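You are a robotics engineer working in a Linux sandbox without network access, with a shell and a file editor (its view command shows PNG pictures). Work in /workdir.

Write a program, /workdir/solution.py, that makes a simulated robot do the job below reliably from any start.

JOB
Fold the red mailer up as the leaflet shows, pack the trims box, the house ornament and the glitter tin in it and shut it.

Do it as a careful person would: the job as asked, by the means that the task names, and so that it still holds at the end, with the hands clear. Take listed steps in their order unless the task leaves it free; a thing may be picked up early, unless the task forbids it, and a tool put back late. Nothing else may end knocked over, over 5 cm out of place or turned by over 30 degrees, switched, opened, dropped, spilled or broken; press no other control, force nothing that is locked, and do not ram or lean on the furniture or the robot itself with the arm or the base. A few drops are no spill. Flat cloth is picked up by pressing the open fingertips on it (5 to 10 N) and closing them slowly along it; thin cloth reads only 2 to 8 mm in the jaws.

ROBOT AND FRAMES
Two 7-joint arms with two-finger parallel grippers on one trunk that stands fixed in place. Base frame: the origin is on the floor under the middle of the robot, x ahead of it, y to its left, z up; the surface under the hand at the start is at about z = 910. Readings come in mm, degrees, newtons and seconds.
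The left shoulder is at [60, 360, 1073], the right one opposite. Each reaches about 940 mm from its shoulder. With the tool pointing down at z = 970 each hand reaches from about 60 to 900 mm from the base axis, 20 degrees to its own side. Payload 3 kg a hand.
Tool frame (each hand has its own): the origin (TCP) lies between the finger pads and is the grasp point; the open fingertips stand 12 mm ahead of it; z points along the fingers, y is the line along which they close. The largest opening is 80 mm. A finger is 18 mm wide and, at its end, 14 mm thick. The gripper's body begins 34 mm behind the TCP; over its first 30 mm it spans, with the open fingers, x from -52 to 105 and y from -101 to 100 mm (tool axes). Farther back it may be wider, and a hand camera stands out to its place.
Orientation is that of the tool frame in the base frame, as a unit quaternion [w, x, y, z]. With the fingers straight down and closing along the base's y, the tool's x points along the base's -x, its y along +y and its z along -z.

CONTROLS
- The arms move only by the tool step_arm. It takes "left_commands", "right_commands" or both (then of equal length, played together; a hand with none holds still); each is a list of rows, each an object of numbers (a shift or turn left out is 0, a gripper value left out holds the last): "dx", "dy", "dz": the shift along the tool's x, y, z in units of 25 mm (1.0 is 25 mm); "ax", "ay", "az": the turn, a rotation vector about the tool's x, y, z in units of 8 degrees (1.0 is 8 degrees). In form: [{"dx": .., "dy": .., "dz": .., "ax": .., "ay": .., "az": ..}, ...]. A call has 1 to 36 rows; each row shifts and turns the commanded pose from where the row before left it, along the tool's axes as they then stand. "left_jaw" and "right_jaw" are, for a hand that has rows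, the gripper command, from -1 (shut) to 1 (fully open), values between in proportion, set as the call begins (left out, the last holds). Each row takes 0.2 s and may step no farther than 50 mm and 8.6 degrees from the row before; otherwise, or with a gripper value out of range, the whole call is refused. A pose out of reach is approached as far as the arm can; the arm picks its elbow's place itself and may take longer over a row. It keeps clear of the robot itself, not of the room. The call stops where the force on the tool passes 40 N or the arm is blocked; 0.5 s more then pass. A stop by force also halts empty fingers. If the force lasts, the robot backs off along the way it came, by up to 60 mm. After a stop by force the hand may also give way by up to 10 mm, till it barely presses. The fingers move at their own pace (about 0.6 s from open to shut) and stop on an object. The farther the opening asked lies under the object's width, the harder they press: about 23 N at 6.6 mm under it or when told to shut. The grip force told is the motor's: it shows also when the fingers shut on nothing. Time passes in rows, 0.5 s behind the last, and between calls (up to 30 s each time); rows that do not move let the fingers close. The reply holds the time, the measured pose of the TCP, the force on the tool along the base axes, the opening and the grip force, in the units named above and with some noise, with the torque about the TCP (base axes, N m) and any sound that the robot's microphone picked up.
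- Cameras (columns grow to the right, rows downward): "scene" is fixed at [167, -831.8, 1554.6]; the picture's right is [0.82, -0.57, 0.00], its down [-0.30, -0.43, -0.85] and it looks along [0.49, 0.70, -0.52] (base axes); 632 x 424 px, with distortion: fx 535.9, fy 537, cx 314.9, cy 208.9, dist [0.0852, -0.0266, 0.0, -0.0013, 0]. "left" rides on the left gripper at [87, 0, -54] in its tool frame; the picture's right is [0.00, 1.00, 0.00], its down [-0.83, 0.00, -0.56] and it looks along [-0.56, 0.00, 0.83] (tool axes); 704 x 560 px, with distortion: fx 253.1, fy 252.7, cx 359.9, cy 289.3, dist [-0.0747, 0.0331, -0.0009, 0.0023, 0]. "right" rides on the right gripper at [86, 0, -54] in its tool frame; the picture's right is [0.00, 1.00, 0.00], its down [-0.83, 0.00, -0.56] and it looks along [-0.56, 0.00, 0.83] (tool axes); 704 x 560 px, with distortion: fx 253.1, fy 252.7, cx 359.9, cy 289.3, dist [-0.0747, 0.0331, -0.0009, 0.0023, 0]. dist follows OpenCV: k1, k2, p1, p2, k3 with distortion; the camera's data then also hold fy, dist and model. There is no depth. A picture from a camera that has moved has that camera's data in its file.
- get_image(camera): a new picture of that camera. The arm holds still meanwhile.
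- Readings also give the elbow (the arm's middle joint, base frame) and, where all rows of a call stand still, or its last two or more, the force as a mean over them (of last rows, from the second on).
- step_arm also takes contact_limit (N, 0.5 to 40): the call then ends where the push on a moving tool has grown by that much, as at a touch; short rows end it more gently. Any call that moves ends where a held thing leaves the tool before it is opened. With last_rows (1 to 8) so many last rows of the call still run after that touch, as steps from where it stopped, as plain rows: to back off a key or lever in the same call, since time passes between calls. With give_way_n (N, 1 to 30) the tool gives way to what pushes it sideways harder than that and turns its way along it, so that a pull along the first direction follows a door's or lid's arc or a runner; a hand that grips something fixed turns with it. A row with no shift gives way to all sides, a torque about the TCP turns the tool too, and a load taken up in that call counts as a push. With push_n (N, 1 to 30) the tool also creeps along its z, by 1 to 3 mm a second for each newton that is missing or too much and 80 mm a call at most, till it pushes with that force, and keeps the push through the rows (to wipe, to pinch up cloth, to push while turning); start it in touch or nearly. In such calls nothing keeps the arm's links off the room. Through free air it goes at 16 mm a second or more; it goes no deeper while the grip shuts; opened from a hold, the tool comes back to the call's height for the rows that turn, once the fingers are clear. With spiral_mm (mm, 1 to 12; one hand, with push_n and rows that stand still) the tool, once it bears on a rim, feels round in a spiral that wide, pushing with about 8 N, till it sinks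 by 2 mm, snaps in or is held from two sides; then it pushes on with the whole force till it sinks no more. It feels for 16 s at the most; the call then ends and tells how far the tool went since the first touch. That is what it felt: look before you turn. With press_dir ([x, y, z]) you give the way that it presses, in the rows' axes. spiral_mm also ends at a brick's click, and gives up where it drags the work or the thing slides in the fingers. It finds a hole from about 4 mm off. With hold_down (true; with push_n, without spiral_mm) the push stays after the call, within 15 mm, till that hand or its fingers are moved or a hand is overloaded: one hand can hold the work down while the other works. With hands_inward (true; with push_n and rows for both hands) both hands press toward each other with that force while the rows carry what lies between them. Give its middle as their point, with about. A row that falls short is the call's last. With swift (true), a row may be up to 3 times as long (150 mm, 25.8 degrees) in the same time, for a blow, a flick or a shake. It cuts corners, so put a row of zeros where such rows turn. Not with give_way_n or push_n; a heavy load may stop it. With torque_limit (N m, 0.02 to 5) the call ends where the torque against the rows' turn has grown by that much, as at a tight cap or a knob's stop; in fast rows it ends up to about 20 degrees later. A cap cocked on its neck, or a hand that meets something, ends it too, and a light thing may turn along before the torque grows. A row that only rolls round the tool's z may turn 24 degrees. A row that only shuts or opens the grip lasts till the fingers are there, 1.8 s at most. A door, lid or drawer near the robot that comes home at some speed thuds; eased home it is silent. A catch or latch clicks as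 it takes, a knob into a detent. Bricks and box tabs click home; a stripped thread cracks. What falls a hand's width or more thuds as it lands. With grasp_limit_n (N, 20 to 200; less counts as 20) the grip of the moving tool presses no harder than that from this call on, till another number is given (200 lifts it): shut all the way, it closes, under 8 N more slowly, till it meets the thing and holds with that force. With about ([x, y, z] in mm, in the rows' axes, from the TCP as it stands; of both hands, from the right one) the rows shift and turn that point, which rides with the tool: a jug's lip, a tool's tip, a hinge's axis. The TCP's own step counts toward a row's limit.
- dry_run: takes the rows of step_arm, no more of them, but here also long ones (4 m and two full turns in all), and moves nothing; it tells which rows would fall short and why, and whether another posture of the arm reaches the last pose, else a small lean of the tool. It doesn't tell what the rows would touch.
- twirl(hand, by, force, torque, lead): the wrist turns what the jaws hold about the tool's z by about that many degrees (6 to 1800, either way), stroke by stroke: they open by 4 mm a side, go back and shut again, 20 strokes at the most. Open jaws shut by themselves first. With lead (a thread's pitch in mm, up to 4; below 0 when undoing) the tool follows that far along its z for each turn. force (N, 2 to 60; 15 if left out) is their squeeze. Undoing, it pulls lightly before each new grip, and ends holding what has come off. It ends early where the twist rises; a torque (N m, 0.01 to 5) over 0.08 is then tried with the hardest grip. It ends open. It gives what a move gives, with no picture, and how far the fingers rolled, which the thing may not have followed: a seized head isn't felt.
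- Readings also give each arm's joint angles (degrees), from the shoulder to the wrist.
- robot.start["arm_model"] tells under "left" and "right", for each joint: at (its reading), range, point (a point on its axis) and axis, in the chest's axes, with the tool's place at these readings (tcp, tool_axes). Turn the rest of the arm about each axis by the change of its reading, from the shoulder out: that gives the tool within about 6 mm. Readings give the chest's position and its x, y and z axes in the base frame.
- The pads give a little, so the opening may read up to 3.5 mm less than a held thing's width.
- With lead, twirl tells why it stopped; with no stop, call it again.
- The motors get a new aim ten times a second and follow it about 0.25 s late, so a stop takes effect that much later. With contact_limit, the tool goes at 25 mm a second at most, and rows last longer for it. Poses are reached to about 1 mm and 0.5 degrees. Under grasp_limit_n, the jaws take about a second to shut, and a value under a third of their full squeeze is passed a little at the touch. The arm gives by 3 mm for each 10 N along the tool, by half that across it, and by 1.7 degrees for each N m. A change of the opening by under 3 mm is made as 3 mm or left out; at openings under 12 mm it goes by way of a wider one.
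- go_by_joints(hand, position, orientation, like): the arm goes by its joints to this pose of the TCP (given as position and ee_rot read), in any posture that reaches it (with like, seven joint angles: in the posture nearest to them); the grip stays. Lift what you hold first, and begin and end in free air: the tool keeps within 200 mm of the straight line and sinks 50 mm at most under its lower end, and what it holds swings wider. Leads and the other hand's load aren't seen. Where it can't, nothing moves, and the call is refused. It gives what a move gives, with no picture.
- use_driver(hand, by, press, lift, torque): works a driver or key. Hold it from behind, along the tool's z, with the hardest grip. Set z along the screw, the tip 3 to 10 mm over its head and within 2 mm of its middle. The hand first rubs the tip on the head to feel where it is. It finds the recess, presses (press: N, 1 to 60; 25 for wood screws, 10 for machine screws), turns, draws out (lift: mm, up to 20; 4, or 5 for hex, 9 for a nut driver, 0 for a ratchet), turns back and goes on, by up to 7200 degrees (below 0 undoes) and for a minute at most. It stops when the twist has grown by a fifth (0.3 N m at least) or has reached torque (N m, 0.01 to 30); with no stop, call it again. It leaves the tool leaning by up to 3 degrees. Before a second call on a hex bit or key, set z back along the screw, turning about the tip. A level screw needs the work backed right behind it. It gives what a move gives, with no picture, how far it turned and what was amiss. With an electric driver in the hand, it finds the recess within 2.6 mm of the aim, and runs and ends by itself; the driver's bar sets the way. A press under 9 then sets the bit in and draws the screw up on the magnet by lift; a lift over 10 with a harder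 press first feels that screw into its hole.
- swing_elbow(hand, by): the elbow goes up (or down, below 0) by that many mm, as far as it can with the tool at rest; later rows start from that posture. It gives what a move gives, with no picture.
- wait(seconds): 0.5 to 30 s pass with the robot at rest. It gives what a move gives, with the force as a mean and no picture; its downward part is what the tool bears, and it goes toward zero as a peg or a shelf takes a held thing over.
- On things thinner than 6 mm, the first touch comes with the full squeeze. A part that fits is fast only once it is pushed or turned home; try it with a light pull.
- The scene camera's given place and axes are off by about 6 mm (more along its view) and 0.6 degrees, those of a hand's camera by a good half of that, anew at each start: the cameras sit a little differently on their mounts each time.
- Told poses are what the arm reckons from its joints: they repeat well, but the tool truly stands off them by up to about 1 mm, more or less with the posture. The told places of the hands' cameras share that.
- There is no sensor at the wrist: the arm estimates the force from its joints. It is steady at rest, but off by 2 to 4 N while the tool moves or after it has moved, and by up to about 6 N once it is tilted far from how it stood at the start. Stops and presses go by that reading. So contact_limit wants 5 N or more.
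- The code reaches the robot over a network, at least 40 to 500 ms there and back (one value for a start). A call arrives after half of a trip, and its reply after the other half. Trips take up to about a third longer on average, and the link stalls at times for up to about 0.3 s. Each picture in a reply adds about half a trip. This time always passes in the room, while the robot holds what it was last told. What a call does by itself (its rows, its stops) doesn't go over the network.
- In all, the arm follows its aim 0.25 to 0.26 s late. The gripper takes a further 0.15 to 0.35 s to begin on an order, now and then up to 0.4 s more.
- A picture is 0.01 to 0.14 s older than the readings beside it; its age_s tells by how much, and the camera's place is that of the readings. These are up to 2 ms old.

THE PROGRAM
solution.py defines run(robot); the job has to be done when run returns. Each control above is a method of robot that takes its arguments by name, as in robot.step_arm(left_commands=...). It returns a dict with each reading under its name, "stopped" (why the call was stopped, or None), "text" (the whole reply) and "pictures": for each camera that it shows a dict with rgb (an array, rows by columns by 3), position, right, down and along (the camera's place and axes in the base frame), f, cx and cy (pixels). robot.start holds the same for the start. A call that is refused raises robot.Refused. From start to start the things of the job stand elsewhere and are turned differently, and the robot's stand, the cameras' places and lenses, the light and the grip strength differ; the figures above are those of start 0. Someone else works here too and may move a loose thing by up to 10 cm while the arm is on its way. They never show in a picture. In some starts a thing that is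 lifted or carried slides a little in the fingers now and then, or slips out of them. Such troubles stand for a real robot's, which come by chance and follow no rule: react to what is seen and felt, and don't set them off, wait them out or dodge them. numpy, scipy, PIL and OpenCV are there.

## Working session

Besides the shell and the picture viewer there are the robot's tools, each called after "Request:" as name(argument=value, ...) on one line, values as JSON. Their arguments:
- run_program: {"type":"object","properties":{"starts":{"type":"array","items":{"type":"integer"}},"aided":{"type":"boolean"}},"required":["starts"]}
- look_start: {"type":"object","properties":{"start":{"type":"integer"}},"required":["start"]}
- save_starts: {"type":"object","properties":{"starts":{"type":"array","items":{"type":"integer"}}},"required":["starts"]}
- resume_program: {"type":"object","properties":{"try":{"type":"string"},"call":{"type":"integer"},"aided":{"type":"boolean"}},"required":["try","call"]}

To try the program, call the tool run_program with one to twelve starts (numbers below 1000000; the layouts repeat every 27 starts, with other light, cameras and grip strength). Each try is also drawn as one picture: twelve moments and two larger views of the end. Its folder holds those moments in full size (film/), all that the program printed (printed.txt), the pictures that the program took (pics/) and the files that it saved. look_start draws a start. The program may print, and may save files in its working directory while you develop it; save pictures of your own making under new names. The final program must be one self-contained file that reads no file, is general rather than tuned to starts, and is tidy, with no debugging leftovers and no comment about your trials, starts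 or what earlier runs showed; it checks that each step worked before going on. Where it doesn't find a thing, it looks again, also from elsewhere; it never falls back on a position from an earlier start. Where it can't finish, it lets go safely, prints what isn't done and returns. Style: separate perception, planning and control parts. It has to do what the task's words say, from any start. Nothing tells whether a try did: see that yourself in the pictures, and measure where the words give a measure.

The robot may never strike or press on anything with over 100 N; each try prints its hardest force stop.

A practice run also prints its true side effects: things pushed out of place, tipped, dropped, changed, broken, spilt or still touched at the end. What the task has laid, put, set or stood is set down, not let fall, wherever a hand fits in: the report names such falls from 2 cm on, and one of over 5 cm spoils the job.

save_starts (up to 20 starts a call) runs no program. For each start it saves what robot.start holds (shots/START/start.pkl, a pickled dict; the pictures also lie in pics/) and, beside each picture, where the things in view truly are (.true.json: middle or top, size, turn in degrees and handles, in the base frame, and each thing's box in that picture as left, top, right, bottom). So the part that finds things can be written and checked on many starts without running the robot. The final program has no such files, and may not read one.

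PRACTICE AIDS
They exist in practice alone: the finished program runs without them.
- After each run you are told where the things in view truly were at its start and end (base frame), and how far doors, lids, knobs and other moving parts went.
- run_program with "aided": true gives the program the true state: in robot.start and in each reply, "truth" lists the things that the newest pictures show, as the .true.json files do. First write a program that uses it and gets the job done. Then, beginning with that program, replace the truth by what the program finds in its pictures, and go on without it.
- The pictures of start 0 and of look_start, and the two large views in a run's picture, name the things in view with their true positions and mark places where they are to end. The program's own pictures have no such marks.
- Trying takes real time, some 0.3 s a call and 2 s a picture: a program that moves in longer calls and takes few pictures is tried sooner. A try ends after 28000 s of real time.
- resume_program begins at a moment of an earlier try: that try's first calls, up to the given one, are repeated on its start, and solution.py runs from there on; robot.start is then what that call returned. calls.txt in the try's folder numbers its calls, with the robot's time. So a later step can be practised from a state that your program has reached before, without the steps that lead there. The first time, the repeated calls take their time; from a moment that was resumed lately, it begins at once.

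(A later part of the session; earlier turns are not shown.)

```bash
cd /workdir && cat src/p4_room.py src/p3_things.py
```

```text
# =================================================================================================
# Planning: room for the work, for sliding the blank and for moving the things
# =================================================================================================

EDGE_TO_BASE = 93.0                              # leaves the front wall's rim out over the edge
BLANK_MIDDLE = np.array([0, 55.0, 0])
SHOULDERS = {hand: np.array([60, -360 * side, 1073]) for hand, side in SIDES.items()}
WORK_SPACE = (                                   # (u, v, v, z): what the folding needs, from z up
    (242, -58, 58, 0), (176, -78, 78, 0), (148, -124, 205, 0), (86, -124, 290, 0),
    (425, -30, 60, 65), (310, -200, 210, 65), (240, -200, 260, 65))


def hand_points(opening):
    points = np.vstack([wire_points(part, 5) for part in hand_parts(opening)])
    return points[np.unique(np.round(points / (9, 9, 12)), axis=0, return_index=True)[1]]


def forearm_points(hand, poses):
    """For each tool pose, points under the forearm. It meets the wrist beside the tool's axis, and
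    bulges along the axis of that joint toward the other arm."""
    def unit(vectors):
        return vectors / np.linalg.norm(vectors, axis=1, keepdims=True)

    side, poses = SIDES[hand], np.array(poses)
    wrists, fingers = poses[:, :3] @ (0, 0, -WRIST, 1), poses[:, :3, 2]
    to_elbow = unit(apply(turn("z", -4 * side), unit((SHOULDERS[hand] - wrists) * (1, 1, 0))) + (0, 0, 0.6))
    axes = unit(np.cross(fingers, to_elbow))
    joints = wrists + 88 * np.cross(axes, fingers)
    return np.stack([joints + to_elbow * along + axes * aside * side - (0, 0, 45 - 15 * (aside in (-45, bulge)))
                     for along, bulge in ((-35, 110), (0, 122), (40, 115), (80, 100), (120, 80))
                     for aside in np.linspace(-45, bulge, 6)], 1)


def thing_points(name):
    """Points all over a thing's footprint."""
    return wire_points(np.array([(x, y, 0) for x, y in THINGS[name][::len(THINGS[name]) // 6 + 1]]), 7)


def work_space_points():
    points = [(a, b, z) for u, v0, v1, z in WORK_SPACE for a in sweep(-u, u, 14) for b in sweep(v0, v1, 14)]
    return np.array(points)


class Room:
    """The counter with its front edge and the heights of what stands on it."""

    def __init__(self, heights, z, edge):
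        self.z, self.edge = z, edge
        self.heights = np.where(self.inland(MAP.points(z)) > 24, heights, 0)
        self.distances = np.array([ndimage.distance_transform_edt(self.heights <= level) for level in LEVELS])

    def inland(self, points):
        """How far points lie behind the counter's edge."""
        return points[..., 0] - self.edge[0] - self.edge[1] * points[..., 1]

    def edge_pose(self, y, inland):
        """The pose of a mailer that faces the edge from that far behind it."""
        return flat_pose(self.edge[0] + self.edge[1] * y + inland, y, self.z, -90 - bearing(1, self.edge[1]))

    def handy_pose(self, y):
        """Where along the counter's depth the hands work best on the mailer, once it need not stand out."""
        return self.edge_pose(y, np.clip(560 - self.edge[0], 66, 110))

    def footprint(self, name, pose):
        return MAP.cover([apply(pose, [(x, y, 0) for x, y in THINGS[name]])])

    def without(self, things):
        """The room with the things, and their blurred borders in the map, taken out."""
        heights = self.heights.copy()
        for name, pose in things.items():
            heights[ndimage.distance_transform_edt(~self.footprint(name, pose)) * MAP.cell < 22] = 0
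        return Room(heights, self.z, self.edge)

    def holding(self, things, state=None):
        """The room with the things, and the mailer in that state, put in."""
        heights = self.heights.copy()
        for name, pose in things.items():
            heights = np.maximum(heights, self.footprint(name, pose) * THING_HEIGHT)
        for pose, (*_, outline) in zip(panel_poses(state) if state else [], PANELS.values()):
            points = apply(pose, [(u, v, CARD) for u, v in outline])
            heights = np.maximum(heights, MAP.cover([points]) * (points[:, 2].max() - self.z))
        return Room(heights, self.z, self.edge)

    def lowered(self, heights):
        """The room with nothing higher than in another map."""
        return Room(np.minimum(self.heights, heights), self.z, self.edge)

    def reserving(self, slide, work_pose, *places):
        """An empty room in which all that the blank's slide and the folding need stands high, and
        so do the surroundings of the places."""
        outlines = [outline for pose in slide for outline in blank_outlines(pose)]
        outlines += [apply(place, [(130 * cos(a), 130 * sin(a), 0) for a in range(0, 360, 30)]) for place in places]
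        outlines += [apply(work_pose, corners((-u, u), (v0, v1), (0,)))[[0, 1, 3, 2]]
                     for u, v0, v1, z in WORK_SPACE if z < 30]
        return Room(ndimage.binary_dilation(MAP.cover(outlines), iterations=3) * 500, self.z, self.edge)

    def gaps(self, points):
        """For each point, the level distance to the nearest thing that reaches up to it."""
        level = np.maximum(np.searchsorted(LEVELS, points[..., 2] - self.z) - 1, 0)
        cell = np.clip(np.rint(MAP.index(points)).astype(int), 0, np.array(self.heights.shape) - 1)
        return self.distances[level, cell[..., 0], cell[..., 1]] * MAP.cell

    def clearance(self, poses, points):
        """The least gap round points that ride on each of the poses."""
        poses = np.array(poses)
        return self.gaps(points @ poses[:, :3, :3].transpose(0, 2, 1) + poses[:, None, :3, 3]).min(1)

    def arm_clearance(self, hand, poses, points):
        """The same for poses of a hand, with its forearm."""
        return np.minimum(self.clearance(poses, points), self.gaps(forearm_points(hand, poses)).min(1))


def open_box(pose):
    """The state of the mailer at the pose when it is ready to be packed."""
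    folds = {name: 90.0 * (name not in ("lid", "tuck") and "wing" not in name) for name in CREASES}
    return {**folds, "x": pose[0, 3], "y": pose[1, 3], "z": pose[2, 3], "yaw": yaw_of(pose)}


def strain(hand, pose):
    """How awkward a tool pose is for the arm: 0 if easy, over 1 if likely out of its reach."""
    arm = apply(pose, (0, 0, -WRIST)) - SHOULDERS[hand]
    azimuth = (lean_and_azimuth(pose, hand)[1] - bearing(arm[0], arm[1])) * -SIDES[hand]
    stretch = np.linalg.norm(arm) + 0.2 * max(arm[2] - 80, 0)
    return max(0, (stretch - 700) / 85, (380 - stretch) / 100, (abs(azimuth - 100) - 115) / 40)


def choose_work_pose(room, inland=EDGE_TO_BASE):
    """Where along the counter's edge the folding has the most room."""
    points = work_space_points()

    def cost(y):
        return np.log1p(np.exp(-room.gaps(apply(room.edge_pose(y, inland), points)) / 10).sum()) + abs(y - 70) / 100

    return room.edge_pose(min(range(0, 201, 5), key=cost), inland)


def plan_slide(room, start, goal):
    """The poses through which the flat blank is best slid, on the counter and clear of the rest."""
    rim = np.column_stack([RIMS.points, np.zeros(len(RIMS.points))])[RIMS.cut][::3]
    a, b = apply(start, BLANK_MIDDLE), apply(goal, BLANK_MIDDLE)
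    swing = wrap(yaw_of(goal) - yaw_of(start))
    shares = sweep(0, 1, 1 / max(np.linalg.norm(b - a) / 12, abs(swing) / 3, 3))
    best = (np.inf, None)
    for bulge in itertools.product(range(-90, 91, 15), range(-120, 121, 20), (0,)):
        middles = a + np.outer(shares, b - a) + np.outer(np.minimum(1.5 * sin(180 * shares), 1), bulge)
        poses = [flat_pose(*middle, yaw_of(start) + swing * share) @ shift(*-BLANK_MIDDLE)
                 for middle, share in zip(middles, shares)]
        cost = (np.maximum(20 - room.clearance(poses, rim), 0) ** 2).mean() + np.linalg.norm(bulge) / 8
        cost += (np.maximum(85 - room.inland(middles), 0) ** 2 + np.maximum(middles[:, 0] - 640, 0) ** 2 / 60).mean()
        best = min(best, (cost, poses), key=lambda pair: pair[0])
    return best[1]


NOTCHES = (((144.3, -55.4), (1, -1)), ((144.3, 55.4), (1, 1)), ((82.3, 220.9), (1, 1)))
NOTCH_OPENING = 30.0


def notch_pose(notch, side, azimuth, lean, gap):
    """One finger in an inner corner of the blank, that far from both rims and leaning over the card.
    The other rests on the card and so keeps it just off the counter, on which it would stick."""
    corner, out = np.array(NOTCHES[notch]) * (side, 1)
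    along_x, along_y = np.sign(out @ downward(azimuth)[:2, :2])
    axes = downward(azimuth, -lean * along_x, 2.7 * along_y)
    return placed((*(corner + out * gap), CARD - 1.4), axes,
                  (-along_x * HALF_FINGER, along_y * NOTCH_OPENING / 2, TIP))


def plan_strokes(room, path):
    """Ways to begin a slide with the blank caged between two fingers in opposite notches, the best
    first: (how many poses of the path it gets through, hand: (notch, side, azimuth, lean))."""
    points = hand_points(NOTCH_OPENING)
    options = {hand: [] for hand in SIDES}
    for hand, *hold in itertools.product(SIDES, range(3), (1, -1), range(0, 360, 90), (0, 20)):
        poses = np.array(path) @ notch_pose(*hold, 0)
        cost = np.maximum([max(strain(hand, pose), strain(hand, raised(pose, 50))) for pose in poses],
                          1.2 - room.clearance(poses, points) / 25)
        wrists = poses[:, 1] @ (0, 0, -WRIST / 2, 1)
        options[hand].append((hold, np.maximum.accumulate(cost), wrists))
    ways = []
    for (left, left_cost, left_y), (right, right_cost, right_y) in itertools.product(options["left"], options["right"]):
        if left[1] != right[1] and (left[0] == 0) != (right[0] == 0):
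            crossing = np.maximum.accumulate(1 - (left_y - right_y - 60) / 120)
            cost = np.max([left_cost, right_cost, crossing], 0)
            count = np.count_nonzero(cost < 1)
            if count > 2:
                facing = sum(abs(wrap(yaw_of(path[count // 2]) + hold[2] - 180)) for hold in (left, right))
                merit = count / len(path) + 0.5 * (count == len(path)) - 0.3 * cost[count - 1] - facing / 2000
                merit -= 0.03 * (left[0] + right[0]) + (left[3] + right[3]) / 130
                ways.append((merit, count, {"left": left, "right": right}))
    return [way[1:] for way in sorted(ways, key=lambda way: -way[0])]


GRASP_OPENING = 70.0


def plain_grasp(name, azimuth):
    """The grasp, in the thing's frame, with which it can be put into the box."""
    return placed((0, -5 * (name == "house ornament"), 5), downward(azimuth, 7 if SLOTS[name] else 3), (0, 0, TIP))


def grasp_choices(name, plain):
    """(cost, grasp in the thing's frame) of the plain grasps, or of all."""
    round_thing = name == "glitter tin"
    for end in range(0, 360, 15) if round_thing else (-90, 90):
        yield 0.0, plain_grasp(name, end)
        skews = (0,) if round_thing else (0, -12, 12, -24, 24)
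        for skew, pitch, roll in [] if plain else itertools.product(skews, (0, -15, 20, 35), (0, -8, 8)):
            height = 2 + HALF_FINGER * abs(sin(pitch)) + (GRASP_OPENING / 2 + FINGER) * abs(sin(roll))
            point = (0, -5 * (name == "house ornament"), height)
            yield (0.1 + abs(skew) / 40 + abs(pitch) / 120 + abs(roll) / 14,
                   placed(point, downward(end + skew, pitch, roll), (0, 0, TIP)))


def way_down(pose):
    """The poses through which the hand comes down to a grasp or a release."""
    return [raised(backed(pose, 50), 45), raised(backed(pose, 20), 12), pose]


def awkwardness(room, hand, pose, points):
    """The cost of working in a pose, from its strain and its clearance; over 3 it is no option."""
    poses = way_down(pose)
    worst, gap = max(strain(hand, each) for each in poses), room.arm_clearance(hand, poses, points).min()
    return np.inf if worst > 1.15 or gap < 5 else worst ** 2 + max(30 - gap, 0) ** 2 / 350


def ranked(ways, most):
    """Of ways (cost, ...), those that cost less than that, the cheapest first."""
    return sorted((way for way in ways if way[0] < most), key=lambda way: way[0])


def plan_grasps(room, name, pose, plain):
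    """(cost, hand, grasp in the thing's frame) of the grasps that have room."""
    points = hand_points(GRASP_OPENING)
    return ranked([(cost + awkwardness(room, hand, pose @ grasp, points) + abs(wrap(yaw_of(pose @ grasp) - 180)) / 600
                    + max(side * (pose[1, 3] - 120) + 60, 0) / 250, hand, grasp)
                   for cost, grasp in grasp_choices(name, plain)
                   for hand, side in SIDES.items() if side * (pose[1, 3] - 70) < (170 if plain else 260)], 3)


def thinned(grasps, pose):
    """The best grasp of each hand from each side."""
    best = {}
    for cost, hand, grasp in grasps:
        best.setdefault((hand, round(yaw_of(pose @ grasp) / 60) % 6), (cost, hand, grasp))
    return list(best.values())


def pushing_hands():
    """(cost, pose) of shut hands whose fingers reach along x to the origin, just off the counter."""
    points = hand_points(0)
    for azimuth, lean, lean_to in itertools.product(range(0, 360, 90), (0, 15, 30, 42), range(0, 360, 90)):
        pose = turn("z", lean_to) @ turn("y", lean) @ downward(azimuth - lean_to) @ shift(z=-TIP)
        fingers = apply(pose, points[points[:, 2] > -5])
        pose = shift(-fingers[:, 0].max(), 0, 4 - fingers[:, 2].min()) @ pose
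        if (lean or not lean_to) and apply(pose, points[points[:, 2] < -30])[:, 2].min() > 3 + 19 * (lean_to == 0):
            yield lean / 100 + 0.2 * abs(sin(azimuth)), pose


def plan_pushes(room, name, pose):
    """(cost, hand, its poses, the thing's last pose) of pushes with the shut fingers, straight or
    round a bend, after which the thing can be taken. It turns till it lies flat against them."""
    hand, points, foot = "right" if pose[1, 3] < 150 else "left", hand_points(0), thing_points(name)
    ways = []
    for face, slant, bend in itertools.product(range(0, 360, 90), (0, -20, 20), (0, 0.3, -0.3, 0.6, -0.6)):
        if bend * slant < 0 or bend and name == "glitter tin":
            continue
        contact = turn("z", face) @ shift(x=apply(turn("z", -face), foot)[:, 0].min())
        step = turn("z", bend * 7) @ shift(x=14) @ turn("z", bend * 7)
        track = np.array([pose @ contact @ turn("z", slant) @ np.linalg.matrix_power(step, k) for k in range(13)])
        passed = [each @ turn("z", -slant * max(1 - k / 4, 0)) @ inverse(contact) for k, each in enumerate(track)]
        track[0] = track[0] @ shift(x=-8)
        gaps = room.clearance(passed, foot)
        hands = ranked([(cost + awkwardness(room, hand, track[0] @ touch, points), touch)
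                        for cost, touch in pushing_hands()], 3.5)
        for count in (3, 5, 7, 10, 13):
            end = passed[count - 1]
            if gaps[:count].min() < min(gaps[0], 8) or gaps[count - 1] < 8 or room.inland(end[:3, 3]) < 70:
                break
            strokes = [(cost, list(track[:count] @ touch)) for cost, touch in hands]
            strokes = ranked([(cost + awkwardness(room, hand, poses[-1], points), poses) for cost, poses in strokes
                              if room.arm_clearance(hand, poses, points).min() >= 5], 6)
            for grasp_cost, *_ in plan_grasps(room, name, end, False)[:1] if strokes else ():
                ways += [(cost + 2 * grasp_cost + count / 10 + abs(bend) + abs(slant) / 50, hand, poses, end)
                         for cost, poses in strokes[:2]]
    return ranked(ways, np.inf)


def plan_parking(room, later, taken, name, pose, hand, grasp):
    """(cost, pose) of the places to set a thing down in. room: as it is now; later: as it will be
    when the thing is fetched; taken: a Room in which the places that have to stay free stand high."""
    points, foot = hand_points(GRASP_OPENING), thing_points(name)
    spots = [room.edge_pose(y, inland) @ turn("z", yaw) for inland in range(60, 420, 20)
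             for y in range(-420, 560, 20) for yaw in range(0, 360, 45)]
    gaps = np.minimum(taken.clearance(spots, foot), room.clearance(spots, foot) - 8)
    ways = []
    for spot, gap in zip(spots, gaps):
        if gap > 8 and abs(wrap(yaw_of(spot @ grasp) - yaw_of(pose @ grasp))) < 120 and strain(hand, spot @ grasp) < 1:
            cost = awkwardness(room, hand, spot @ grasp, points)
            if cost < 3:
                cost += min(3 + room.inland(spot[:3, 3]) / 150,
                            *(awkwardness(later, hand, spot @ plain_grasp(name, end), points) for end in (-90, 90)))
                ways.append((cost + max(30 - gap, 0) / 25 + np.linalg.norm(spot[:2, 3] - pose[:2, 3]) / 400, spot))
    return ranked(ways, np.inf)


def plan_route(room, hand, start, end, points, detours=()):
    """A low way for the hand from start to end: up as far as it takes, and round by a detour."""
    best = (np.inf, [end])
    for lift, detour in itertools.product((0, 35, 70, 110, 160, 220), (None, *detours)):
        height = min(start[2, 3], end[2, 3]) + lift
        marks = [start, end] if detour is None else [start, make_pose(detour, start), make_pose(detour, end), end]
        marks = [raised(mark, max(height - mark[2, 3], 0)) for mark in marks] + [end]
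        poses = [pose for a, b in zip([start, *marks], marks) for pose in between(a, b, hand, 25, 12)]
        cost = np.maximum(22 - room.arm_clearance(hand, poses, points), 0) ** 2 / 40
        cost = cost.sum() + 20 * max(0, max(strain(hand, mark) for mark in marks) - 0.9)
        best = min(best, (cost + lift / 100 + (detour is not None), marks), key=lambda pair: pair[0])
    return best[1]


def top_colours(name, x, y):
    """How a thing that lies on the dark counter looks from above, at these places on it."""
    white = (225, 225, 225)
    if name == "trims box":
        layers = [(True, (55, 105, 65)), ((y > -10) & (np.abs(x) < (32 - y) * 0.345), white),
                  ((np.abs(x) < 19) & (np.abs(y + 24.5) < 4), (105, 145, 115))]
    elif name == "house ornament":
        column, row = np.abs(np.abs(x) - 13.7) < 7, np.abs(wrap(y - 3, 28.3)) < 7
        layers = [(True, (70, 70, 75)), (column | row, (125, 125, 125)), (column & row, white),
                  ((np.abs(x) < 5.5) & (y < -12), (150, 55, 60)),
                  ((np.abs(x) < 5.5) & (np.abs(y - 8) < 5.5), (215, 185, 100))]
    else:
        radius, angle = np.hypot(x, y), np.abs(wrap(bearing(x, y), 60))
        out, aside = radius * cos(angle), radius * sin(angle)
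        twigs = (aside < 4) & ((np.abs(out - aside - 9) < 1) | (np.abs(out - aside - 13) < 0.7))
        layers = [(True, (55, 85, 160)), ((radius < 18) & ((aside < 0.9) | twigs), white)]
    colours = np.full((*x.shape, 3), 50, np.float32)
    for where, colour in layers:
        colours[where & (depth_in(THINGS[name], x, y) > 0)] = colour
    return colours


def depth_in(outline, x, y):
    """How far places lie inside a convex, counter-clockwise outline."""
    outline = np.array(outline, float)
    sides = np.roll(outline, -1, 0) - outline
    sides /= np.linalg.norm(sides, axis=1, keepdims=True)
    return np.min([dx * (y - b) - dy * (x - a) for (a, b), (dx, dy) in zip(outline, sides)], 0)


def features(rgb):
    """Brightness and, weighted more, two colour differences."""
    return (rgb @ np.array([[0.33, 1.5, -0.5], [0.33, -1.5, -0.5], [0.33, 0, 1]])).astype(np.float32)


def detail(view, points, state):
    """How many pixels of the view a square mm of a level face at the points fills."""
    to_eye = view.pose(state)[:3, 3] - points
    return view.focal.prod() * np.maximum(to_eye[..., 2], 0) / np.linalg.norm(to_eye, axis=-1) ** 3


def search_things(views, state, names, grid, z):
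    """Looks for the things' tops at that height. Gives the likeliest poses of each thing's foot."""
    points, blend, weights = grid.points(z), 0, 1e-9
    for view in views:
        pixels = view.project(points, state)
        weight = (sample(view.shown, pixels) * detail(view, points, state) ** 2)[..., None]
        blend, weights = blend + weight * sample(view.rgb, pixels), weights + weight
    seen = cv2.GaussianBlur(features(blend / weights), (0, 0), 2 / grid.cell)
    patch = Grid((-16 * grid.cell, 17 * grid.cell), (-16 * grid.cell, 17 * grid.cell), grid.cell)
    found = {}
    for name in names:
        yaws, scores = np.arange(0, 60 if name == "glitter tin" else 360, 12), []
        for yaw in yaws:
            x, y, _ = np.moveaxis(apply(turn("z", -yaw), patch.points(0)), -1, 0)
            pattern = cv2.GaussianBlur(features(top_colours(name, x, y)), (0, 0), 2 / grid.cell)
            mask = np.float32(depth_in(THINGS[name], x, y) > -7)
            pattern = (pattern - pattern[mask > 0].mean(0)) * mask[..., None]
            sums, squares = (cv2.filter2D(image, -1, mask) for image in (seen, seen ** 2))
            spread = np.sqrt(np.maximum(squares - sums ** 2 / mask.sum(), 0).sum(-1) + 100 * mask.sum())
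            match = sum(cv2.filter2D(seen[..., k], -1, pattern[..., k]) for k in range(3))
            scores.append(match / spread / np.linalg.norm(pattern))
        best = np.max(scores, 0)
        peaks = np.argwhere(best == ndimage.maximum_filter(best, int(30 / grid.cell)))
        peaks = peaks[np.argsort(-best[tuple(peaks.T)])[:3]]
        found[name] = [flat_pose(*grid.place(peak), z - THING_HEIGHT,
                                 yaws[np.argmax([score[tuple(peak)] for score in scores])]) for peak in peaks]
    return found


def fit_thing(views, state, name, pose, spread=(10, 10, 0, 0, 0, 15)):
    """Fits a thing's pose to the views, as freely as the spread (three shifts, three turns) says.
    Gives the pose and how well its top matches, from 0 to 1."""
    grid = Grid((-42, 42.1), (-42, 42.1), 0.5)
    inside = depth_in(THINGS[name], grid.x, grid.y)[::3, ::3] > 2
    points = grid.points(THING_HEIGHT)[::3, ::3][inside]
    pattern = cv2.GaussianBlur(features(top_colours(name, grid.x, grid.y)), (0, 0), 2.4)[::3, ::3][inside]

    def standard(values, use):
        """Without the even slope that glare adds, and of unit spread."""
        ramps = points[use] / 20
        values = values - ramps @ np.linalg.lstsq(ramps, values, rcond=None)[0]
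        return values.ravel() / np.sqrt((values ** 2).sum(1).mean() + 25)

    def moved(change):
        values = [change.get(k, 0.0) for k in range(6)]
        return pose @ make_pose(values[:3], Rotation.from_rotvec(values[3:], True).as_matrix())

    def pairs(change):
        for view, use in usable:
            pixels = view.project(apply(moved(change), points[use]), state)
            yield standard(features(sample(view.rgb, pixels)), use), standard(pattern[use], use)

    def misses(change):
        return np.concatenate([seen - wanted for seen, wanted in pairs(change)])

    usable = [(view, sample(view.shown, view.project(apply(pose, points), state)) > 0.99) for view in views]
    usable = [(view, use) for view, use in usable if use.mean() > 0.5]
    sharpness = [detail(view, pose[:3, 3], state) * use.mean() ** 4 for view, use in usable]
    usable = [pair for pair, sharp in zip(usable, sharpness) if sharp > max(sharpness) / 3]
    if not usable:
        return pose, 0.0
    spread = {k: value for k, value in enumerate(spread) if value}
    change = prior = dict.fromkeys(spread, 0.0)
    for _ in range(9):
        change, _ = solve(misses, change, prior, spread, 1.5, nudge=0.4)
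    return moved(change), max(np.corrcoef(*pair)[0, 1] for pair in pairs(change))


def bare_counter(view, state):
    """Which pixels have the colour of the counter round the mailer, and which are also smooth."""
    ring = apply(mailer_pose(state), [(280 * cos(a), 70 + 260 * sin(a), 0) for a in range(0, 360, 3)])
    ring = view.project(ring, state)
    colours = sample(view.rgb, ring)[sample(view.shown, ring) > 0.99]
    if len(colours) < 15:
        return np.zeros((2, *view.shown.shape), np.float32)
    level = colours.mean(1)
    relative = (view.rgb + 10) / (np.median(colours[level <= np.percentile(level, 70)], 0) + 10)
    plain = (relative.max(-1) < 1.9) & (np.ptp(relative, axis=-1) < 0.22 * relative.mean(-1))
    shade = np.log(relative.mean(-1))
    rough = np.abs(cv2.GaussianBlur(shade, (0, 0), 0.8) - cv2.GaussianBlur(shade, (0, 0), 3))
    smooth = cv2.GaussianBlur(rough, (0, 0), 3) < 0.02
    return np.float32([plain * view.shown, (plain & smooth) * view.shown])


def find_counter_edge(views, state):
    """The counter's front edge as (x at y = 0, x per y), or None. Seen from over the counter it is
    a long line of change, with bare counter behind it, that keeps its place from view to view."""
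    grid = Grid((200, 760), (-400, 520), 2.0)
    slopes = np.arange(-0.06, 0.061, 0.003)
    lines = 0
    for view in views:
        pixels = grid.pixels(view, state["z"], state)
        colours = np.log(cv2.GaussianBlur(sample(view.rgb, pixels), (7, 1), 0) + 15)
        change = np.minimum(np.linalg.norm(np.gradient(colours, axis=0), axis=-1), 0.2)
        blank = cv2.dilate(sample(view.red, pixels), np.ones((9, 9))) > 0.5
        plain = sample(bare_counter(view, state)[0], pixels)
        foreign = sample(view.shown, pixels) * (1 - plain) * ~blank
        behind = np.roll(cv2.blur(plain, (1, 9)), -8, 0) * (1 - np.roll(cv2.blur(foreign, (1, 61)), -34, 0)) ** 2
        change *= (sample(view.shown, pixels) > 0.99) & ~blank & (grid.x < view.pose(state)[0, 3] - 10)
        change *= behind * np.minimum(detail(view, grid.points(state["z"]), state), 0.5)
        shears = [np.array([[1, 0, 0], [k, 1, k * grid.corner[1] / grid.cell]]) for k in slopes]
        sums = np.array([cv2.warpAffine(change, shear, change.shape[::-1],
                                        flags=cv2.WARP_INVERSE_MAP + cv2.INTER_LINEAR).sum(1) for shear in shears])
        lines = lines + np.sqrt(np.maximum(sums - ndimage.median_filter(sums, (1, 15)), 0) + 0.5) - np.sqrt(0.5)
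    k, row = np.unravel_index(lines[:, 2:-2].argmax(), lines[:, 2:-2].shape)
    peak = lines[k, row:row + 5]
    if peak.max() < 2:
        return None
    return grid.corner[0] + grid.cell * np.average(row + np.arange(5), weights=peak ** 2), slopes[k]


MAP = Grid((300, 1204), (-700, 700), 4.0)
LEVELS = np.array([3, 12, 24, 40, 60, 85, 110, 150, 200, 260])


def carve_heights(views, state):
    """How high something may stand on each cell of the MAP: all that no view sees through to bare
    counter."""
    grid = Grid((302, 1200), (-698, 700), 2 * MAP.cell)
    points = np.array([grid.points(state["z"] + level) for level in LEVELS])
    open_ground, free = np.zeros(grid.x.shape, bool), np.zeros(points.shape[:-1], bool)
    for view in views:
        plain, smooth = bare_counter(view, state)
        pixels = view.project(points, state)
        open_ground |= sample(cv2.erode(plain, np.ones((3, 3))), pixels[0]) > 0.99
        free |= sample(smooth, pixels) > 0.99
        free[LEVELS > 100] |= sample(cv2.erode(plain, np.ones((7, 7))), pixels[LEVELS > 100]) > 0.99
    open_ground |= ndimage.binary_dilation(grid.cover(blank_outlines(mailer_pose(state))))
    heights = np.concatenate([[0], LEVELS[1:], [500]])[np.cumprod(~free, 0).sum(0)]
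    return np.where(ndimage.binary_dilation(~open_ground), heights, 0.0).repeat(2, 0).repeat(2, 1)


def slope_heights(views, state, place):
    """The same where a printed face, such as the leaflet's, leans back behind a place. Two views
    show such a face alike only if it is taken to lie where it does."""
    greys = [np.log(view.rgb.mean(-1) + 20) for view in views]
    prints = [(cv2.GaussianBlur(grey, (0, 0), 1.5) - cv2.GaussianBlur(grey, (0, 0), 6)) * view.shown
              for grey, view in zip(greys, views)]

    def likeness(y, height, face, pool):
        foot, skew, lean = face
        points = np.stack([foot + skew * (y - place[1]) + lean * height, y, state["z"] + height], -1)
        a, b = (sample(image, view.project(points, state)) for image, view in zip(prints, views))
        return pool(a * b) / np.sqrt((pool(a * a) + 1e-3) * (pool(b * b) + 1e-3))

    patch = np.meshgrid(place[1] + np.arange(-120, 121, 6), np.arange(10, 151, 5.0))
    face, steps = np.array([place[0] + 110, 0, 0.6]), np.array([7, 0.08, 0.16])
    for counts in ((13, 3, 2), (2, 2, 2), (2, 2, 2), (2, 2, 2)):
        options = face + steps * list(itertools.product(*(range(-count, count + 1) for count in counts)))
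        face, steps = max(options, key=lambda option: likeness(*patch, option, np.mean)), steps / 2
    behind = MAP.x - face[0] - face[1] * (MAP.y - place[1])
    heights = np.maximum(behind, 0) / max(face[2], 0.1)
    alike = likeness(MAP.y, heights, face, partial(ndimage.gaussian_filter, sigma=24 / MAP.cell)) > 0.6
    return np.where(alike & (behind > -20) & (likeness(*patch, face, np.mean) > 0.6), heights + 10, 500)
```

```bash
cd /workdir && cat > tr1.sh <<'E'
# bash tr1.sh RUNDIR [before] [pattern] : the moves before each trouble in one run
grep -aE -B${2:-4} "${3:-TROUBLE|Traceback}" /workdir/runs/$1/log.txt | sed -E 's/ \| \[.*//' | cut -c1-${W:-170}
E
bash tr1.sh 108_start2 5; echo; grep -aE "lock_side|press_wall|click|side_roll|roll_" runs/108_start27/log.txt | sed -E 's/ \| \[.*//' | cut -c1-130 | awk 'NR>30' | sed -n '1,14p;60,68p'; grep -a "^==" runs/108_start27/log.txt
```

```text
  .#129 t=256 crease_back_wall>lift_by_wing:1979 r p[ 494   82 1033] F[1 1 0] w2.8 g26 fw=68 rfe=-10 row=4 lfe=-10 rwt=2
  .#131 t=260 crease_back_wall>lift_by_wing:1980 l p[ 713  246 1026] F[0 2 1] w79.8 g0 fw=68 rfe=-10 row=4 lfe=-10 rwt=2
  .#133 MOVED red mailer [ 552  129 1007  -89] -> [546 150 938 -89  29] since 131
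  .#133 t=264 crease_back_wall>lift_by_wing:1981 r p[490 118 944] F[0 1 1] w2.8 g26 l p[ 682  262 1057] F[ 1 -1  0] w79.8 g0 fw=102 llw=2 rfe=-10 lfe=-10
  .#134 t=267 lift_by_wing>shut_on_card:1594 l p[ 682  263 1057] F[ 1 -1  0] w8.3 g26 llw=-8 fw=111 rfe=-10 bw=2 lfe=-10
== TROUBLE #134 the left hand missed the card
--
  .#499 t=944 pick_up>grip:1766 r p[688 -84 959] F[0 1 0] w48.5 g26 llw=-10 HELD[-1.2  0.5  8.4] tilt 0
  .#501 MOVED red mailer [564 150 911 -90] -> [566 235 911 -96   0] since 499
  .#501 MOVED trims box [690 -83 951 112] -> [ 568  184 1019   91   29] since 499
  .#501 t=952 pack>carry:1807 r p[ 565  181 1026] F[1 2 0] w48.5 g26  HELD[-2.1  0.4  7.5] tilt 29
 #503 check pack>check_place:1587 0.69 [ 2.7 85.8 -6.2]
== TROUBLE #503 the mailer has moved

  .#335 t=569 roll_first_side>lock_side:2111 r p[515 -26 952] F[ 2 -1  4] w15.0 g0 riw=106 rwt=69 tf=1 l=3 fw=85
  .#336 t=570 roll_first_side>lock_side:2104 r p[515 -27 955] F[ 2 -1 -1] w9.0 g33 riw=112 rwt=67 tf=1 l=4 fw=85
  .#337 t=572 roll_first_side>lock_side:2106 r p[515 -26 952] F[2 1 2] w14.0 g0 riw=103 rwt=71 tf=1 l=3 fw=85
  .#338 t=574 roll_first_side>lock_side:2107 r p[515 -27 952] F[ 2 -1  3] w10.4 g8 riw=108 rwt=69 tf=1 l=3 fw=85
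  .#339 t=575 lock_side>press_wall:2125 r p[515 -27 952] F[-1 -4 17] w10.4 g8 riw=108 rwt=69 tf=1 l=3 fw=85
  .#340 t=577 lock_side>press_wall:2125 r p[515 -27 952] F[-4 -6 29] w10.4 g8 riw=108 rwt=69 tf=1 l=3 fw=85
  .#341 t=578 lock_side>press_wall:2125 r p[515 -27 952] F[-5 -7 31] w10.4 g8 riw=108 rwt=69 tf=1 l=3 fw=85
  .#342 t=580 lock_side>press_wall:2125 r p[516 -27 952] F[-5 -7 31] w10.4 g8 riw=108 rwt=69 tf=1 l=3 fw=85
  .#343 t=581 lock_side>press_wall:2125 r p[516 -27 952] F[-4 -7 31] w10.4 g8 riw=108 rwt=69 tf=1 l=3 fw=85
  .#344 t=582 lock_side>press_wall:2125 r p[516 -27 952] F[-4 -6 31] w10.4 g8 riw=108 rwt=69 tf=1 l=3 fw=85
  .#345 t=584 lock_side>press_wall:2125 r p[516 -27 952] F[-4 -6 31] w10.4 g7 riw=108 rwt=69 tf=1 l=3 fw=85
  .#346 t=585 lock_side>press_wall:2129 r p[515 -27 952] F[2 0 3] w10.4 g8 riw=108 rwt=69 tf=1 l=3 fw=85
  .#347 t=587 roll_first_side>lock_side:2111 r p[515 -27 952] F[3 0 3] w15.2 g0 riw=108 rwt=69 tf=1 l=3 fw=85
  .#348 t=588 roll_first_side>lock_side:2104 r p[515 -27 955] F[ 1 -1  0] w9.0 g33 riw=110 rwt=69 tf=1 l=3 fw=85
  .#421 t=715 lock_side>press_wall:2125 l p[518 162 941] F[ 0  4 31] w9.2 g0 lfe=82 lbe=82
  .#422 t=716 lock_side>press_wall:2125 l p[518 161 941] F[ 0  4 31] w9.2 g0 lfe=83 lbe=82
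  .#423 t=718 lock_side>press_wall:2125 l p[518 161 941] F[ 0  3 31] w9.2 g0 lfe=83 lbe=82
  .#424 t=719 lock_side>press_wall:2129 l p[514 163 950] F[0 2 0] w9.2 g1 lfe=81 lbe=80
  .#425 t=721 roll_second_side>lock_side:2111 l p[514 163 950] F[ 0  2 -1] w14.2 g0 lfe=78 lbe=80
  .#426 t=722 roll_second_side>lock_side:2104 l p[514 163 955] F[ 0  0 -1] w2.8 g33 lfe=83 lbe=82
  .#427 t=724 roll_second_side>lock_side:2106 l p[514 163 951] F[0 1 0] w13.6 g0 lfe=78 lbe=80
  .#428 t=726 roll_second_side>lock_side:2107 l p[514 163 951] F[0 1 0] w9.2 g0 lfe=79 lbe=80
  .#429 t=727 lock_side>press_wall:2125 l p[514 163 944] F[ 2  0 -3] w9.2 g0 lfe=79 lbe=80
== 0 find the mailer and the things call 0 t=0
== 1 lay the blank out call 19 t=28
== 2 raise the front wall call 73 t=122
== 3 raise the back wall call 114 t=200
== 4 fold the left ears in call 179 t=330
== 5 fold the right ears in call 241 t=420
== 6 roll the right wall in call 288 t=489
== 7 roll the left wall in call 369 t=619
== TROUBLE #710 the left wall's tabs didn't click home
== 8 pack the trims box call 798 t=1292
== 9 pack the house ornament call 828 t=1341
== 10 pack the glitter tin call 859 t=1395
== 11 fold the lid's wings call 889 t=1451
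== 12 fold the tuck flap call 939 t=1534
== 13 shut the lid call 971 t=1593
== END call 1001 t=1654
```

```bash
cd /workdir && awk '/^== 7/,/^== 8/' runs/108_start27/log.txt | sed -E 's/ \| \[.*//; s/ t=[0-9]+//' | cut -c1-150 | sed -n '1,36p' ; echo ...; awk '/^== TROUBLE #710/,/^== 8/' runs/108_start27/log.txt | grep -av "^  \.#" | cut -c1-170
```

```text
== 7 roll the left wall in call 369
  .#371 hold_front>approach:1555 r p[ 428 -172 1094] F[2 0 0] w35.6 g0 lfe=66
  .#373 hold_front>approach:1557 r p[ 461   11 1015] F[ 1 -1  2] w35.6 g0 lfe=66
 #374 check hold_front>check_place:1587 0.80 [ 0.   0.8 -0.5]
  .#376 roll_second_side>hold_front:1602 r p[459  10 946] F[ 2 -2  3] w35.6 g0 lfe=66
  .#377 hold_front>shut_on_card:1594 r p[459  10 946] F[2 0 2] w2.6 g33 lfe=66
  .#379 roll_second_side>approach:1555 l p[ 433  308 1096] F[-2  1 -1] w79.6 g0 lfe=66
  .#381 roll_second_side>approach:1557 l p[540 247 958] F[0 0 0] w79.6 g0 lbe=68 lfe=66
  .#383 roll_side>roll_second_side:2071 l p[ 526  272 1004] F[-1  2 -1] w79.6 g0 lbe=80
  .#385 roll_second_side>retire:1564 l p[ 408  229 1146] F[ 0  1 -1] w79.6 g0 lfe=66
  .#387 roll_second_side>approach:1555 l p[ 434  308 1096] F[ 0  0 -1] w79.6 g0 lfe=66
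  .#389 roll_second_side>approach:1557 l p[500 248 956] F[1 0 0] w79.6 g0 lfe=66 lbe=80
  .#391 roll_side>roll_second_side:2071 l p[ 500  272 1000] F[ 0  1 -2] w79.6 g0 lfe=78
  .#393 roll_second_side>retire:1564 l p[ 409  228 1145] F[ 0  1 -2] w79.6 g0 lfe=78
  .#395 roll_second_side>raise_side:2086 l p[ 434  308 1095] F[ 1 -1  0] w49.6 g0 lfe=78
  .#397 roll_second_side>raise_side:2087 l p[ 520  339 1037] F[1 0 0] w49.6 g0 
  .#399 MOVED red mailer [515  68 912 -91] -> [518  54 926 -92   8] since 397
  .#399 roll_second_side>raise_side:2088 r p[460 -10 960] F[3 1 1] w2.6 g33 
  .#400 roll_second_side>raise_side:2089 l p[ 519  304 1002] F[1 0 0] w49.6 g0 
  .#402 MOVED red mailer [518  53 926 -92] -> [519  68 912 -91   1] since 400
  .#402 roll_second_side>raise_side:2090 r p[462   9 954] F[  1 -12  20] w2.6 g33 l p[ 518  257 1006] F[ 0 -1 -2] w49.6 g0 lfe=78
  .#404 roll_side>roll_second_side:2075 l p[509 166 996] F[ 0  0 -1] w49.6 g0 lfe=78 lbe=80
  .#405 roll_second_side>let_go:1607 r p[461  10 954] F[ 2 -2  1] w19.6 g0 lfe=78 lbe=80
  .#406 roll_second_side>let_go:1608 r p[ 457   10 1005] F[2 0 0] w19.6 g0 lfe=78 lbe=80
  .#408 roll_side>roll_second_side:2077 r p[ 456 -110 1045] F[1 1 0] w19.6 g0 lfe=78 lbe=80
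  .#410 roll_second_side>roll_inner_wall:2095 l p[515 161 958] F[-1  1 -1] w49.6 g0 lfe=78 lbe=80
  .#411 roll_second_side>roll_inner_wall:2097 l p[515 150 959] F[ 1  1 -2] w37.6 g0 lfe=82 lbe=82
  .#412 roll_second_side>roll_inner_wall:2097 l p[514 155 958] F[ 0  1 -2] w27.6 g0 lfe=81 lbe=81
  .#413 roll_second_side>roll_inner_wall:2098 l p[515 162 956] F[ 0  2 -2] w17.6 g0 lfe=78 lbe=80
  .#414 roll_second_side>lock_side:2104 l p[514 163 956] F[ 0  1 -1] w2.6 g33 lfe=85 lbe=80
  .#415 roll_second_side>lock_side:2106 l p[514 163 951] F[ 1  1 -1] w13.6 g0 lfe=79 lbe=80
  .#416 roll_second_side>lock_side:2107 l p[514 163 951] F[ 1  1 -1] w9.2 g0 lfe=81 lbe=80
  .#417 lock_side>press_wall:2125 l p[514 163 943] F[0 2 0] w9.2 g0 lfe=81 lbe=80
  .#418 lock_side>press_wall:2125 l p[516 163 942] F[1 2 9] w9.2 g0 lfe=81 lbe=80
  .#419 lock_side>press_wall:2125 l p[517 162 941] F[ 4  2 16] w9.2 g0 lfe=82 lbe=81
  .#420 lock_side>press_wall:2125 l p[518 162 941] F[ 0  3 29] w9.4 g0 lfe=82 lbe=81
...
== TROUBLE #710 the left wall's tabs didn't click home
  #717 go_by_joints retire>take_posture:1447  [ 40 -38  -2 156   6  28 -11] [  9 -52   6 161  33  44 -50]
 #719 begin>look 0.87 [532  60 -78] err [ 0.6 -0.2 -0.5] rt=88+1 lfe=71-4 lbe=77+1
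 #724 check hold_front>check_place:1587 0.59 [3.9 1.7 0.1]
 #735 begin>look 0.91 [517  70 -91] err [ 0.4 -0.2  0.3] rt=88+1 lfe=71-3 lbe=77+1
 #740 check hold_front>check_place:1587 0.69 [ 0.5  1.3 -0.9]
  #783 roll_second_side>lock_side:2106  heard: click, click
 #798 roll_side>look 0.88 [522  69 -91] err [ 0.8 -0.8 -0.5] rt=88+1
== 8 pack the trims box call 798 t=1292
```

```bash
cd /workdir && for r in runs/108_start* runs/105_start* runs/107*; do echo $(basename $r) $(awk '/^== 6/,/^== 8/' $r/log.txt | grep -aE -A1 "MOVED red mailer" | grep -aE "MOVED|raise_side" | sed -E 's/.*-> \[(.*)\] since.*/\1/; s/.*raise_side:[0-9]+ (. p\[[^]]*\] F\[[^]]*\]) w[0-9.]+ (g[0-9]+).*/\1 \2/' | awk '/^[ 0-9]/{printf "tilt %s ", $NF; next}{printf "%s; ", $0}' | cut -c1-260); done; grep -n "def tipped" -A12 src/p4_poses.py; grep -n "def side_catch" -A10 src/p4_poses.py;  grep -n "def front_pinch" -A8 src/p4_poses.py
```

```text
108_start10 tilt 21 l p[ 496 247 1003] F[-1 -1 -1] g44; tilt 0 r p[ 584 1 1006] F[-2 -2 -2] g0; tilt 0 tilt 26 r p[514 122 960] F[-1 0 -1] g44; tilt 0 r p[516 142 946] F[ 1 -1 0] g44;
108_start13 tilt 21 l p[ 496 201 1003] F[0 1 2] g35; tilt 0 r p[ 592 -42 1006] F[1 0 0] g0; tilt 25 r p[521 61 961] F[ 0 -1 0] g35; tilt 0 r p[516 81 946] F[ 0 -2 1] g35;
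108_start15 tilt 20 l p[ 551 201 1002] F[-1 0 1] g25; tilt 0 r p[ 644 -43 1005] F[-1 -2 -3] g0; tilt 0 tilt 0 tilt 26 r p[568 76 960] F[ 0 0 -3] g24; tilt 0 r p[567 96 946] F[ 0 -2 -2] g26;
108_start2 tilt 20 l p[ 502 213 1002] F[-3 -1 0] g26; tilt 0 r p[ 559 -42 1006] F[0 2 1] g0; tilt 0 tilt 1 tilt 26 r p[505 73 961] F[ 0 3 -2] g26; tilt 0 r p[505 94 946] F[ 0 0 -2] g26;
108_start25 tilt 20 l p[ 500 261 1001] F[ 0 -2 1] g27; tilt 0 r p[ 564 8 1005] F[ 1 -3 1] g0; tilt 26 r p[506 119 960] F[ 0 -2 0] g26; tilt 0 r p[506 139 946] F[-1 -3 5] g27;
108_start26 tilt 21 l p[ 446 122 1002] F[ 0 0 -1] g38; tilt 0 r p[ 542 -120 1006] F[ 0 -2 1] g0; tilt 26 r p[470 -19 960] F[1 3 0] g39; tilt 0 r p[466 1 946] F[ 0 -2 1] g39;
108_start27 tilt 20 l p[ 460 134 1002] F[ 1 0 -1] g33; tilt 0 r p[ 515 -120 1006] F[ 3 -4 0] g0; tilt 8 r p[460 -10 960] F[3 1 1] g33; tilt 1 r p[462 9 954] F[ 1 -12 20] g33; tilt 0 tilt 0 tilt 26 r p[462 -8 961] F[ 3 -2 -1] g33; tilt 0 r p[463 12 946] F[ 2 -3 0
108_start3 tilt 20 l p[ 498 164 1002] F[2 1 1] g37; tilt 0 r p[ 562 -89 1006] F[ 0 -2 0] g0; tilt 26 r p[501 22 961] F[1 0 0] g37; tilt 0 r p[501 42 946] F[ 0 -1 -1] g37;
105_start10 tilt 20 l p[ 497 244 1003] F[ 0 1 -1] g44; tilt 0 r p[ 588 0 1004] F[ 0 -2 -1] g0; tilt 0 tilt 26 r p[515 122 961] F[ 0 -2 -2] g44; tilt 0 r p[516 143 946] F[ 0 -2 0] g44;
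105_start16 tilt 20 l p[ 443 104 1002] F[ 0 -1 -1] g34; tilt 0 r p[ 532 -142 1006] F[ 1 -4 0] g0; tilt 26 r p[462 -39 961] F[ 1 -2 -1] g34; tilt 0 r p[459 -18 946] F[-1 -3 1] g34;
105_start21 tilt 21 l p[ 495 188 1003] F[ 0 -2 -1] g38; tilt 0 r p[ 586 -57 1006] F[ 0 -1 1] g0; tilt 0 tilt 26 r p[514 62 961] F[ 0 -1 0] g38; tilt 0 r p[513 82 946] F[ 1 -3 -1] g38;
105_start23 tilt 20 l p[ 482 236 1002] F[ 1 -1 -4] g24; tilt 0 r p[ 580 -4 1006] F[ 0 -1 0] g0; tilt 0 tilt 26 r p[506 113 960] F[0 0 0] g24; tilt 0 r p[506 132 945] F[-1 0 2] g24;
105_start24 tilt 21 l p[ 512 259 1002] F[1 1 0] g34; tilt 0 r p[ 569 5 1005] F[ 2 -4 0] g0; tilt 26 r p[511 124 961] F[1 0 0] g33; tilt 0 r p[512 145 946] F[ 1 -2 -1] g34;
105_start27 tilt 20 l p[ 458 135 1002] F[1 1 0] g33; tilt 0 r p[ 512 -120 1006] F[ 1 -5 3] g0;
105_start3 tilt 20 l p[ 499 164 1003] F[1 0 0] g37; tilt 0 r p[ 560 -89 1005] F[ 1 -2 1] g0; tilt 26 r p[504 22 960] F[ 2 1 -1] g37; tilt 0 r p[502 42 945] F[ 0 -1 -1] g37;
105_start7 tilt 20 l p[ 501 164 1002] F[1 2 0] g23; tilt 0 r p[ 558 -90 1006] F[-1 -3 0] g0; tilt 26 r p[502 22 960] F[ 2 1 -1] g23; tilt 0 r p[502 42 946] F[ 1 -1 2] g24;
107_start27
26:def tipped(roll, pivot, pitch=0.0):
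27-    """The mailer rolled up about the line u = pivot, and pitched up about its front crease."""
28-    return turn("y", roll * np.sign(pivot), (pivot, 0, 0)) @ turn("x", pitch, (0, FRONT_V, 0))
29-
30-
31-BASE_HOLD = placed((58, 25, CARD), downward(-90, -15), FRONT_PAD)
32-MIDDLE_HOLD = placed((30, -12, CARD), downward(-90, 2), REAR_PAD)
33-FLAP_HOLD = placed((205, 0, CARD), downward(0, 15), REAR_PAD)
34-TOP_HOLD = turn("y", -8, (96, 0, 70.9)) @ placed((96, 0, 70.9), pointing((-1, 0, 0), (0, 0, 1)), FRONT_PAD)
35-
36-FRONT_FINGER = (HALF_FINGER, OPEN / 2, TIP)
37-
38-
108:def side_catch(roll, pivot, angle, gap):
109-    """The fingertip that far under the side flap of a mailer that is rolled up."""
110-    point = apply(tipped(roll, pivot) @ folded(("outer", angle)), (OUTER_U + 122, 0, -gap))
111-    return placed(point, side_roll(roll + angle), (0, ROLL_OPENING / 2 + FINGER, TIP))
112-
113-
114-def side_pinch(opening, z, pitch=9.0):
115-    """The rolled side wall between the fingers, the outer one on its outer face."""
116-    return placed((100.5 - opening / 2, -2.5, z), downward(-90, pitch))
117-
118-
48:def front_pinch(u, angle, height=34.0, pitch=0.0):
49-    """The front wall between the fingers, from above."""
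50-    return folded(("front", angle - 90)) @ placed((u, FRONT_V, CARD / 2 + height), downward(0, pitch))
51-
52-
53-def wing_pinch(bend, lag=0.0, skew=5.0, v=183.0):
54-    """A wing between the fingers, from the side, in the lid's frame."""
55-    axes = turn("x", -lag) @ turn("z", skew) @ pointing((-1, 0, 0), (0, 1, 0))
56-    return folded(("wing", bend)) @ placed((113, v, CARD / 2), axes)
```

```bash
cd /workdir && for f in $(grep -al "left the fingers" runs/*/log.txt); do echo "-- $(dirname $f | xargs basename) $(tail -1 $f | cut -c1-40)"; grep -aE -B4 "TROUBLE.*left the fingers" $f | grep -aE "MOVED (trims|house|glitter)|carry|grip:|pack:|park:" | sed -E 's/ \| \[.*//' | cut -c1-125; done; grep -l "left the fingers" runs/*/printed.txt
```

```text
-- 094_start2 == END call 758 t=1409
  .#481 t=882 pick_up>grip:1641 r p[796 -93 926] F[1 1 0] w70.2 
  .#482 t=885 pick_up>grip:1642 r p[796 -92 926] F[1 0 0] w51.3  HELD[3.7 0.8 6.1] tilt 0
  .#483 t=887 pick_up>grip:1643 r p[790 -88 956] F[ 2  1 -1] w41.4  HELD[11.6  1.3 35.3] tilt 0
  #483 pick_up>grip:1643 stopped in row 3 (right hand): the held thing left the tool; the commanded pose is now the measured 
  .#569 MOVED trims box [ 569  190 1006   90] -> [569 206 922  90   0] since 567
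  .#569 t=1040 pack:1987 r p[568 191 949] F[1 1 0] w0.0 
  #569 pack:1987 stopped in row 8 (right hand): the held thing left the tool; the commanded pose is now the measured one
-- 098_start6 == END call 745 t=1158
  .#85 t=132 pick_up>grip:1693 r p[855 -47 961] F[2 0 0] w49.7  HELD[ 3.5 -0.8 14.8] tilt 0
  .#88 MOVED glitter tin [860 -49 947  12] -> [788 -61 919  31   0] since 85
  .#88 t=136 park>carry:1720 r p[751 -69 962] F[0 0 0] w0.0 
  #88 park>carry:1720 stopped in row 7 (right hand): the held thing left the tool; the commanded pose is now the measured one
-- 100_start19 == FAILED pack the house ornament
  .#484 t=680 pick_up>grip:1695 r p[ 565 -207  959] F[ 0  1 -1] w49.4 g31  HELD[-6.4 -0.3  8.4] tilt 0
  .#486 MOVED house ornament [ 571 -212  951 -128] -> [526  15 935 -85  90] since 484
  .#486 t=686 pack>carry:1722 r p[ 538   68 1042] F[0 1 0] w0.0 g22 
  #486 pack>carry:1722 stopped in row 26 (right hand): the held thing left the tool; the commanded pose is now the measured o
-- 105_start23 == END call 714 t=1117
  .#510 t=793 pick_up>grip:1771 r p[700 -58 927] F[0 0 2] w49.3 g24  HELD[2.9 0.3 8.1] tilt 0
  .#511 t=794 pick_up>grip:1772 r p[698 -59 958] F[1 1 1] w49.6 g0  HELD[ 6.1  0.2 38.9] tilt 0
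  .#513 t=795 pack>carry:1809 r p[698 -59 958] F[1 1 1] w0.0 g17 
  #513 pack>carry:1809 stopped in row 1 (right hand): the held thing left the tool; the commanded pose is now the measured on
-- 105_start7 == END call 652 t=978
  .#42 t=61 pick_up>grip:1772 r p[ 788 -136  956] F[ 2  1 -1] w50.2 g23  HELD[-0.4 -0.1  9. ] tilt 0
  .#45 MOVED glitter tin [ 792 -136  948 -178] -> [ 775 -171  919 -165    0] since 42
  .#45 t=64 park>carry:1809 r p[ 766 -183  957] F[1 0 0] w40.3 g0  HELD[ 1.9  9.4 40.2] tilt 0
  #45 park>carry:1809 stopped in row 6 (right hand): the held thing left the tool; the commanded pose is now the measured one
-- 107_start27 == END call 571 t=974
  .#525 t=890 pick_up>grip:1764 r p[ 475 -224  928] F[2 0 2] w70.2 g0 
  .#526 t=892 pick_up>grip:1765 r p[ 476 -224  928] F[ 2 -1  2] w49.8 g33  HELD[-0.9  0.4  9. ] tilt 0
  .#527 t=894 pick_up>grip:1766 r p[ 476 -223  960] F[ 2  0 -1] w39.8 g0 
  #527 pick_up>grip:1766 stopped in row 3 (right hand): the held thing left the tool; the commanded pose is now the measured 
runs/091_start7/printed.txt
runs/094_start2/printed.txt
runs/098_start6/printed.txt
runs/100_start19/printed.txt
runs/101_start27/printed.txt
runs/101_start29/printed.txt
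runs/105_start23/printed.txt
runs/105_start7/printed.txt
runs/107_start27/printed.txt
```

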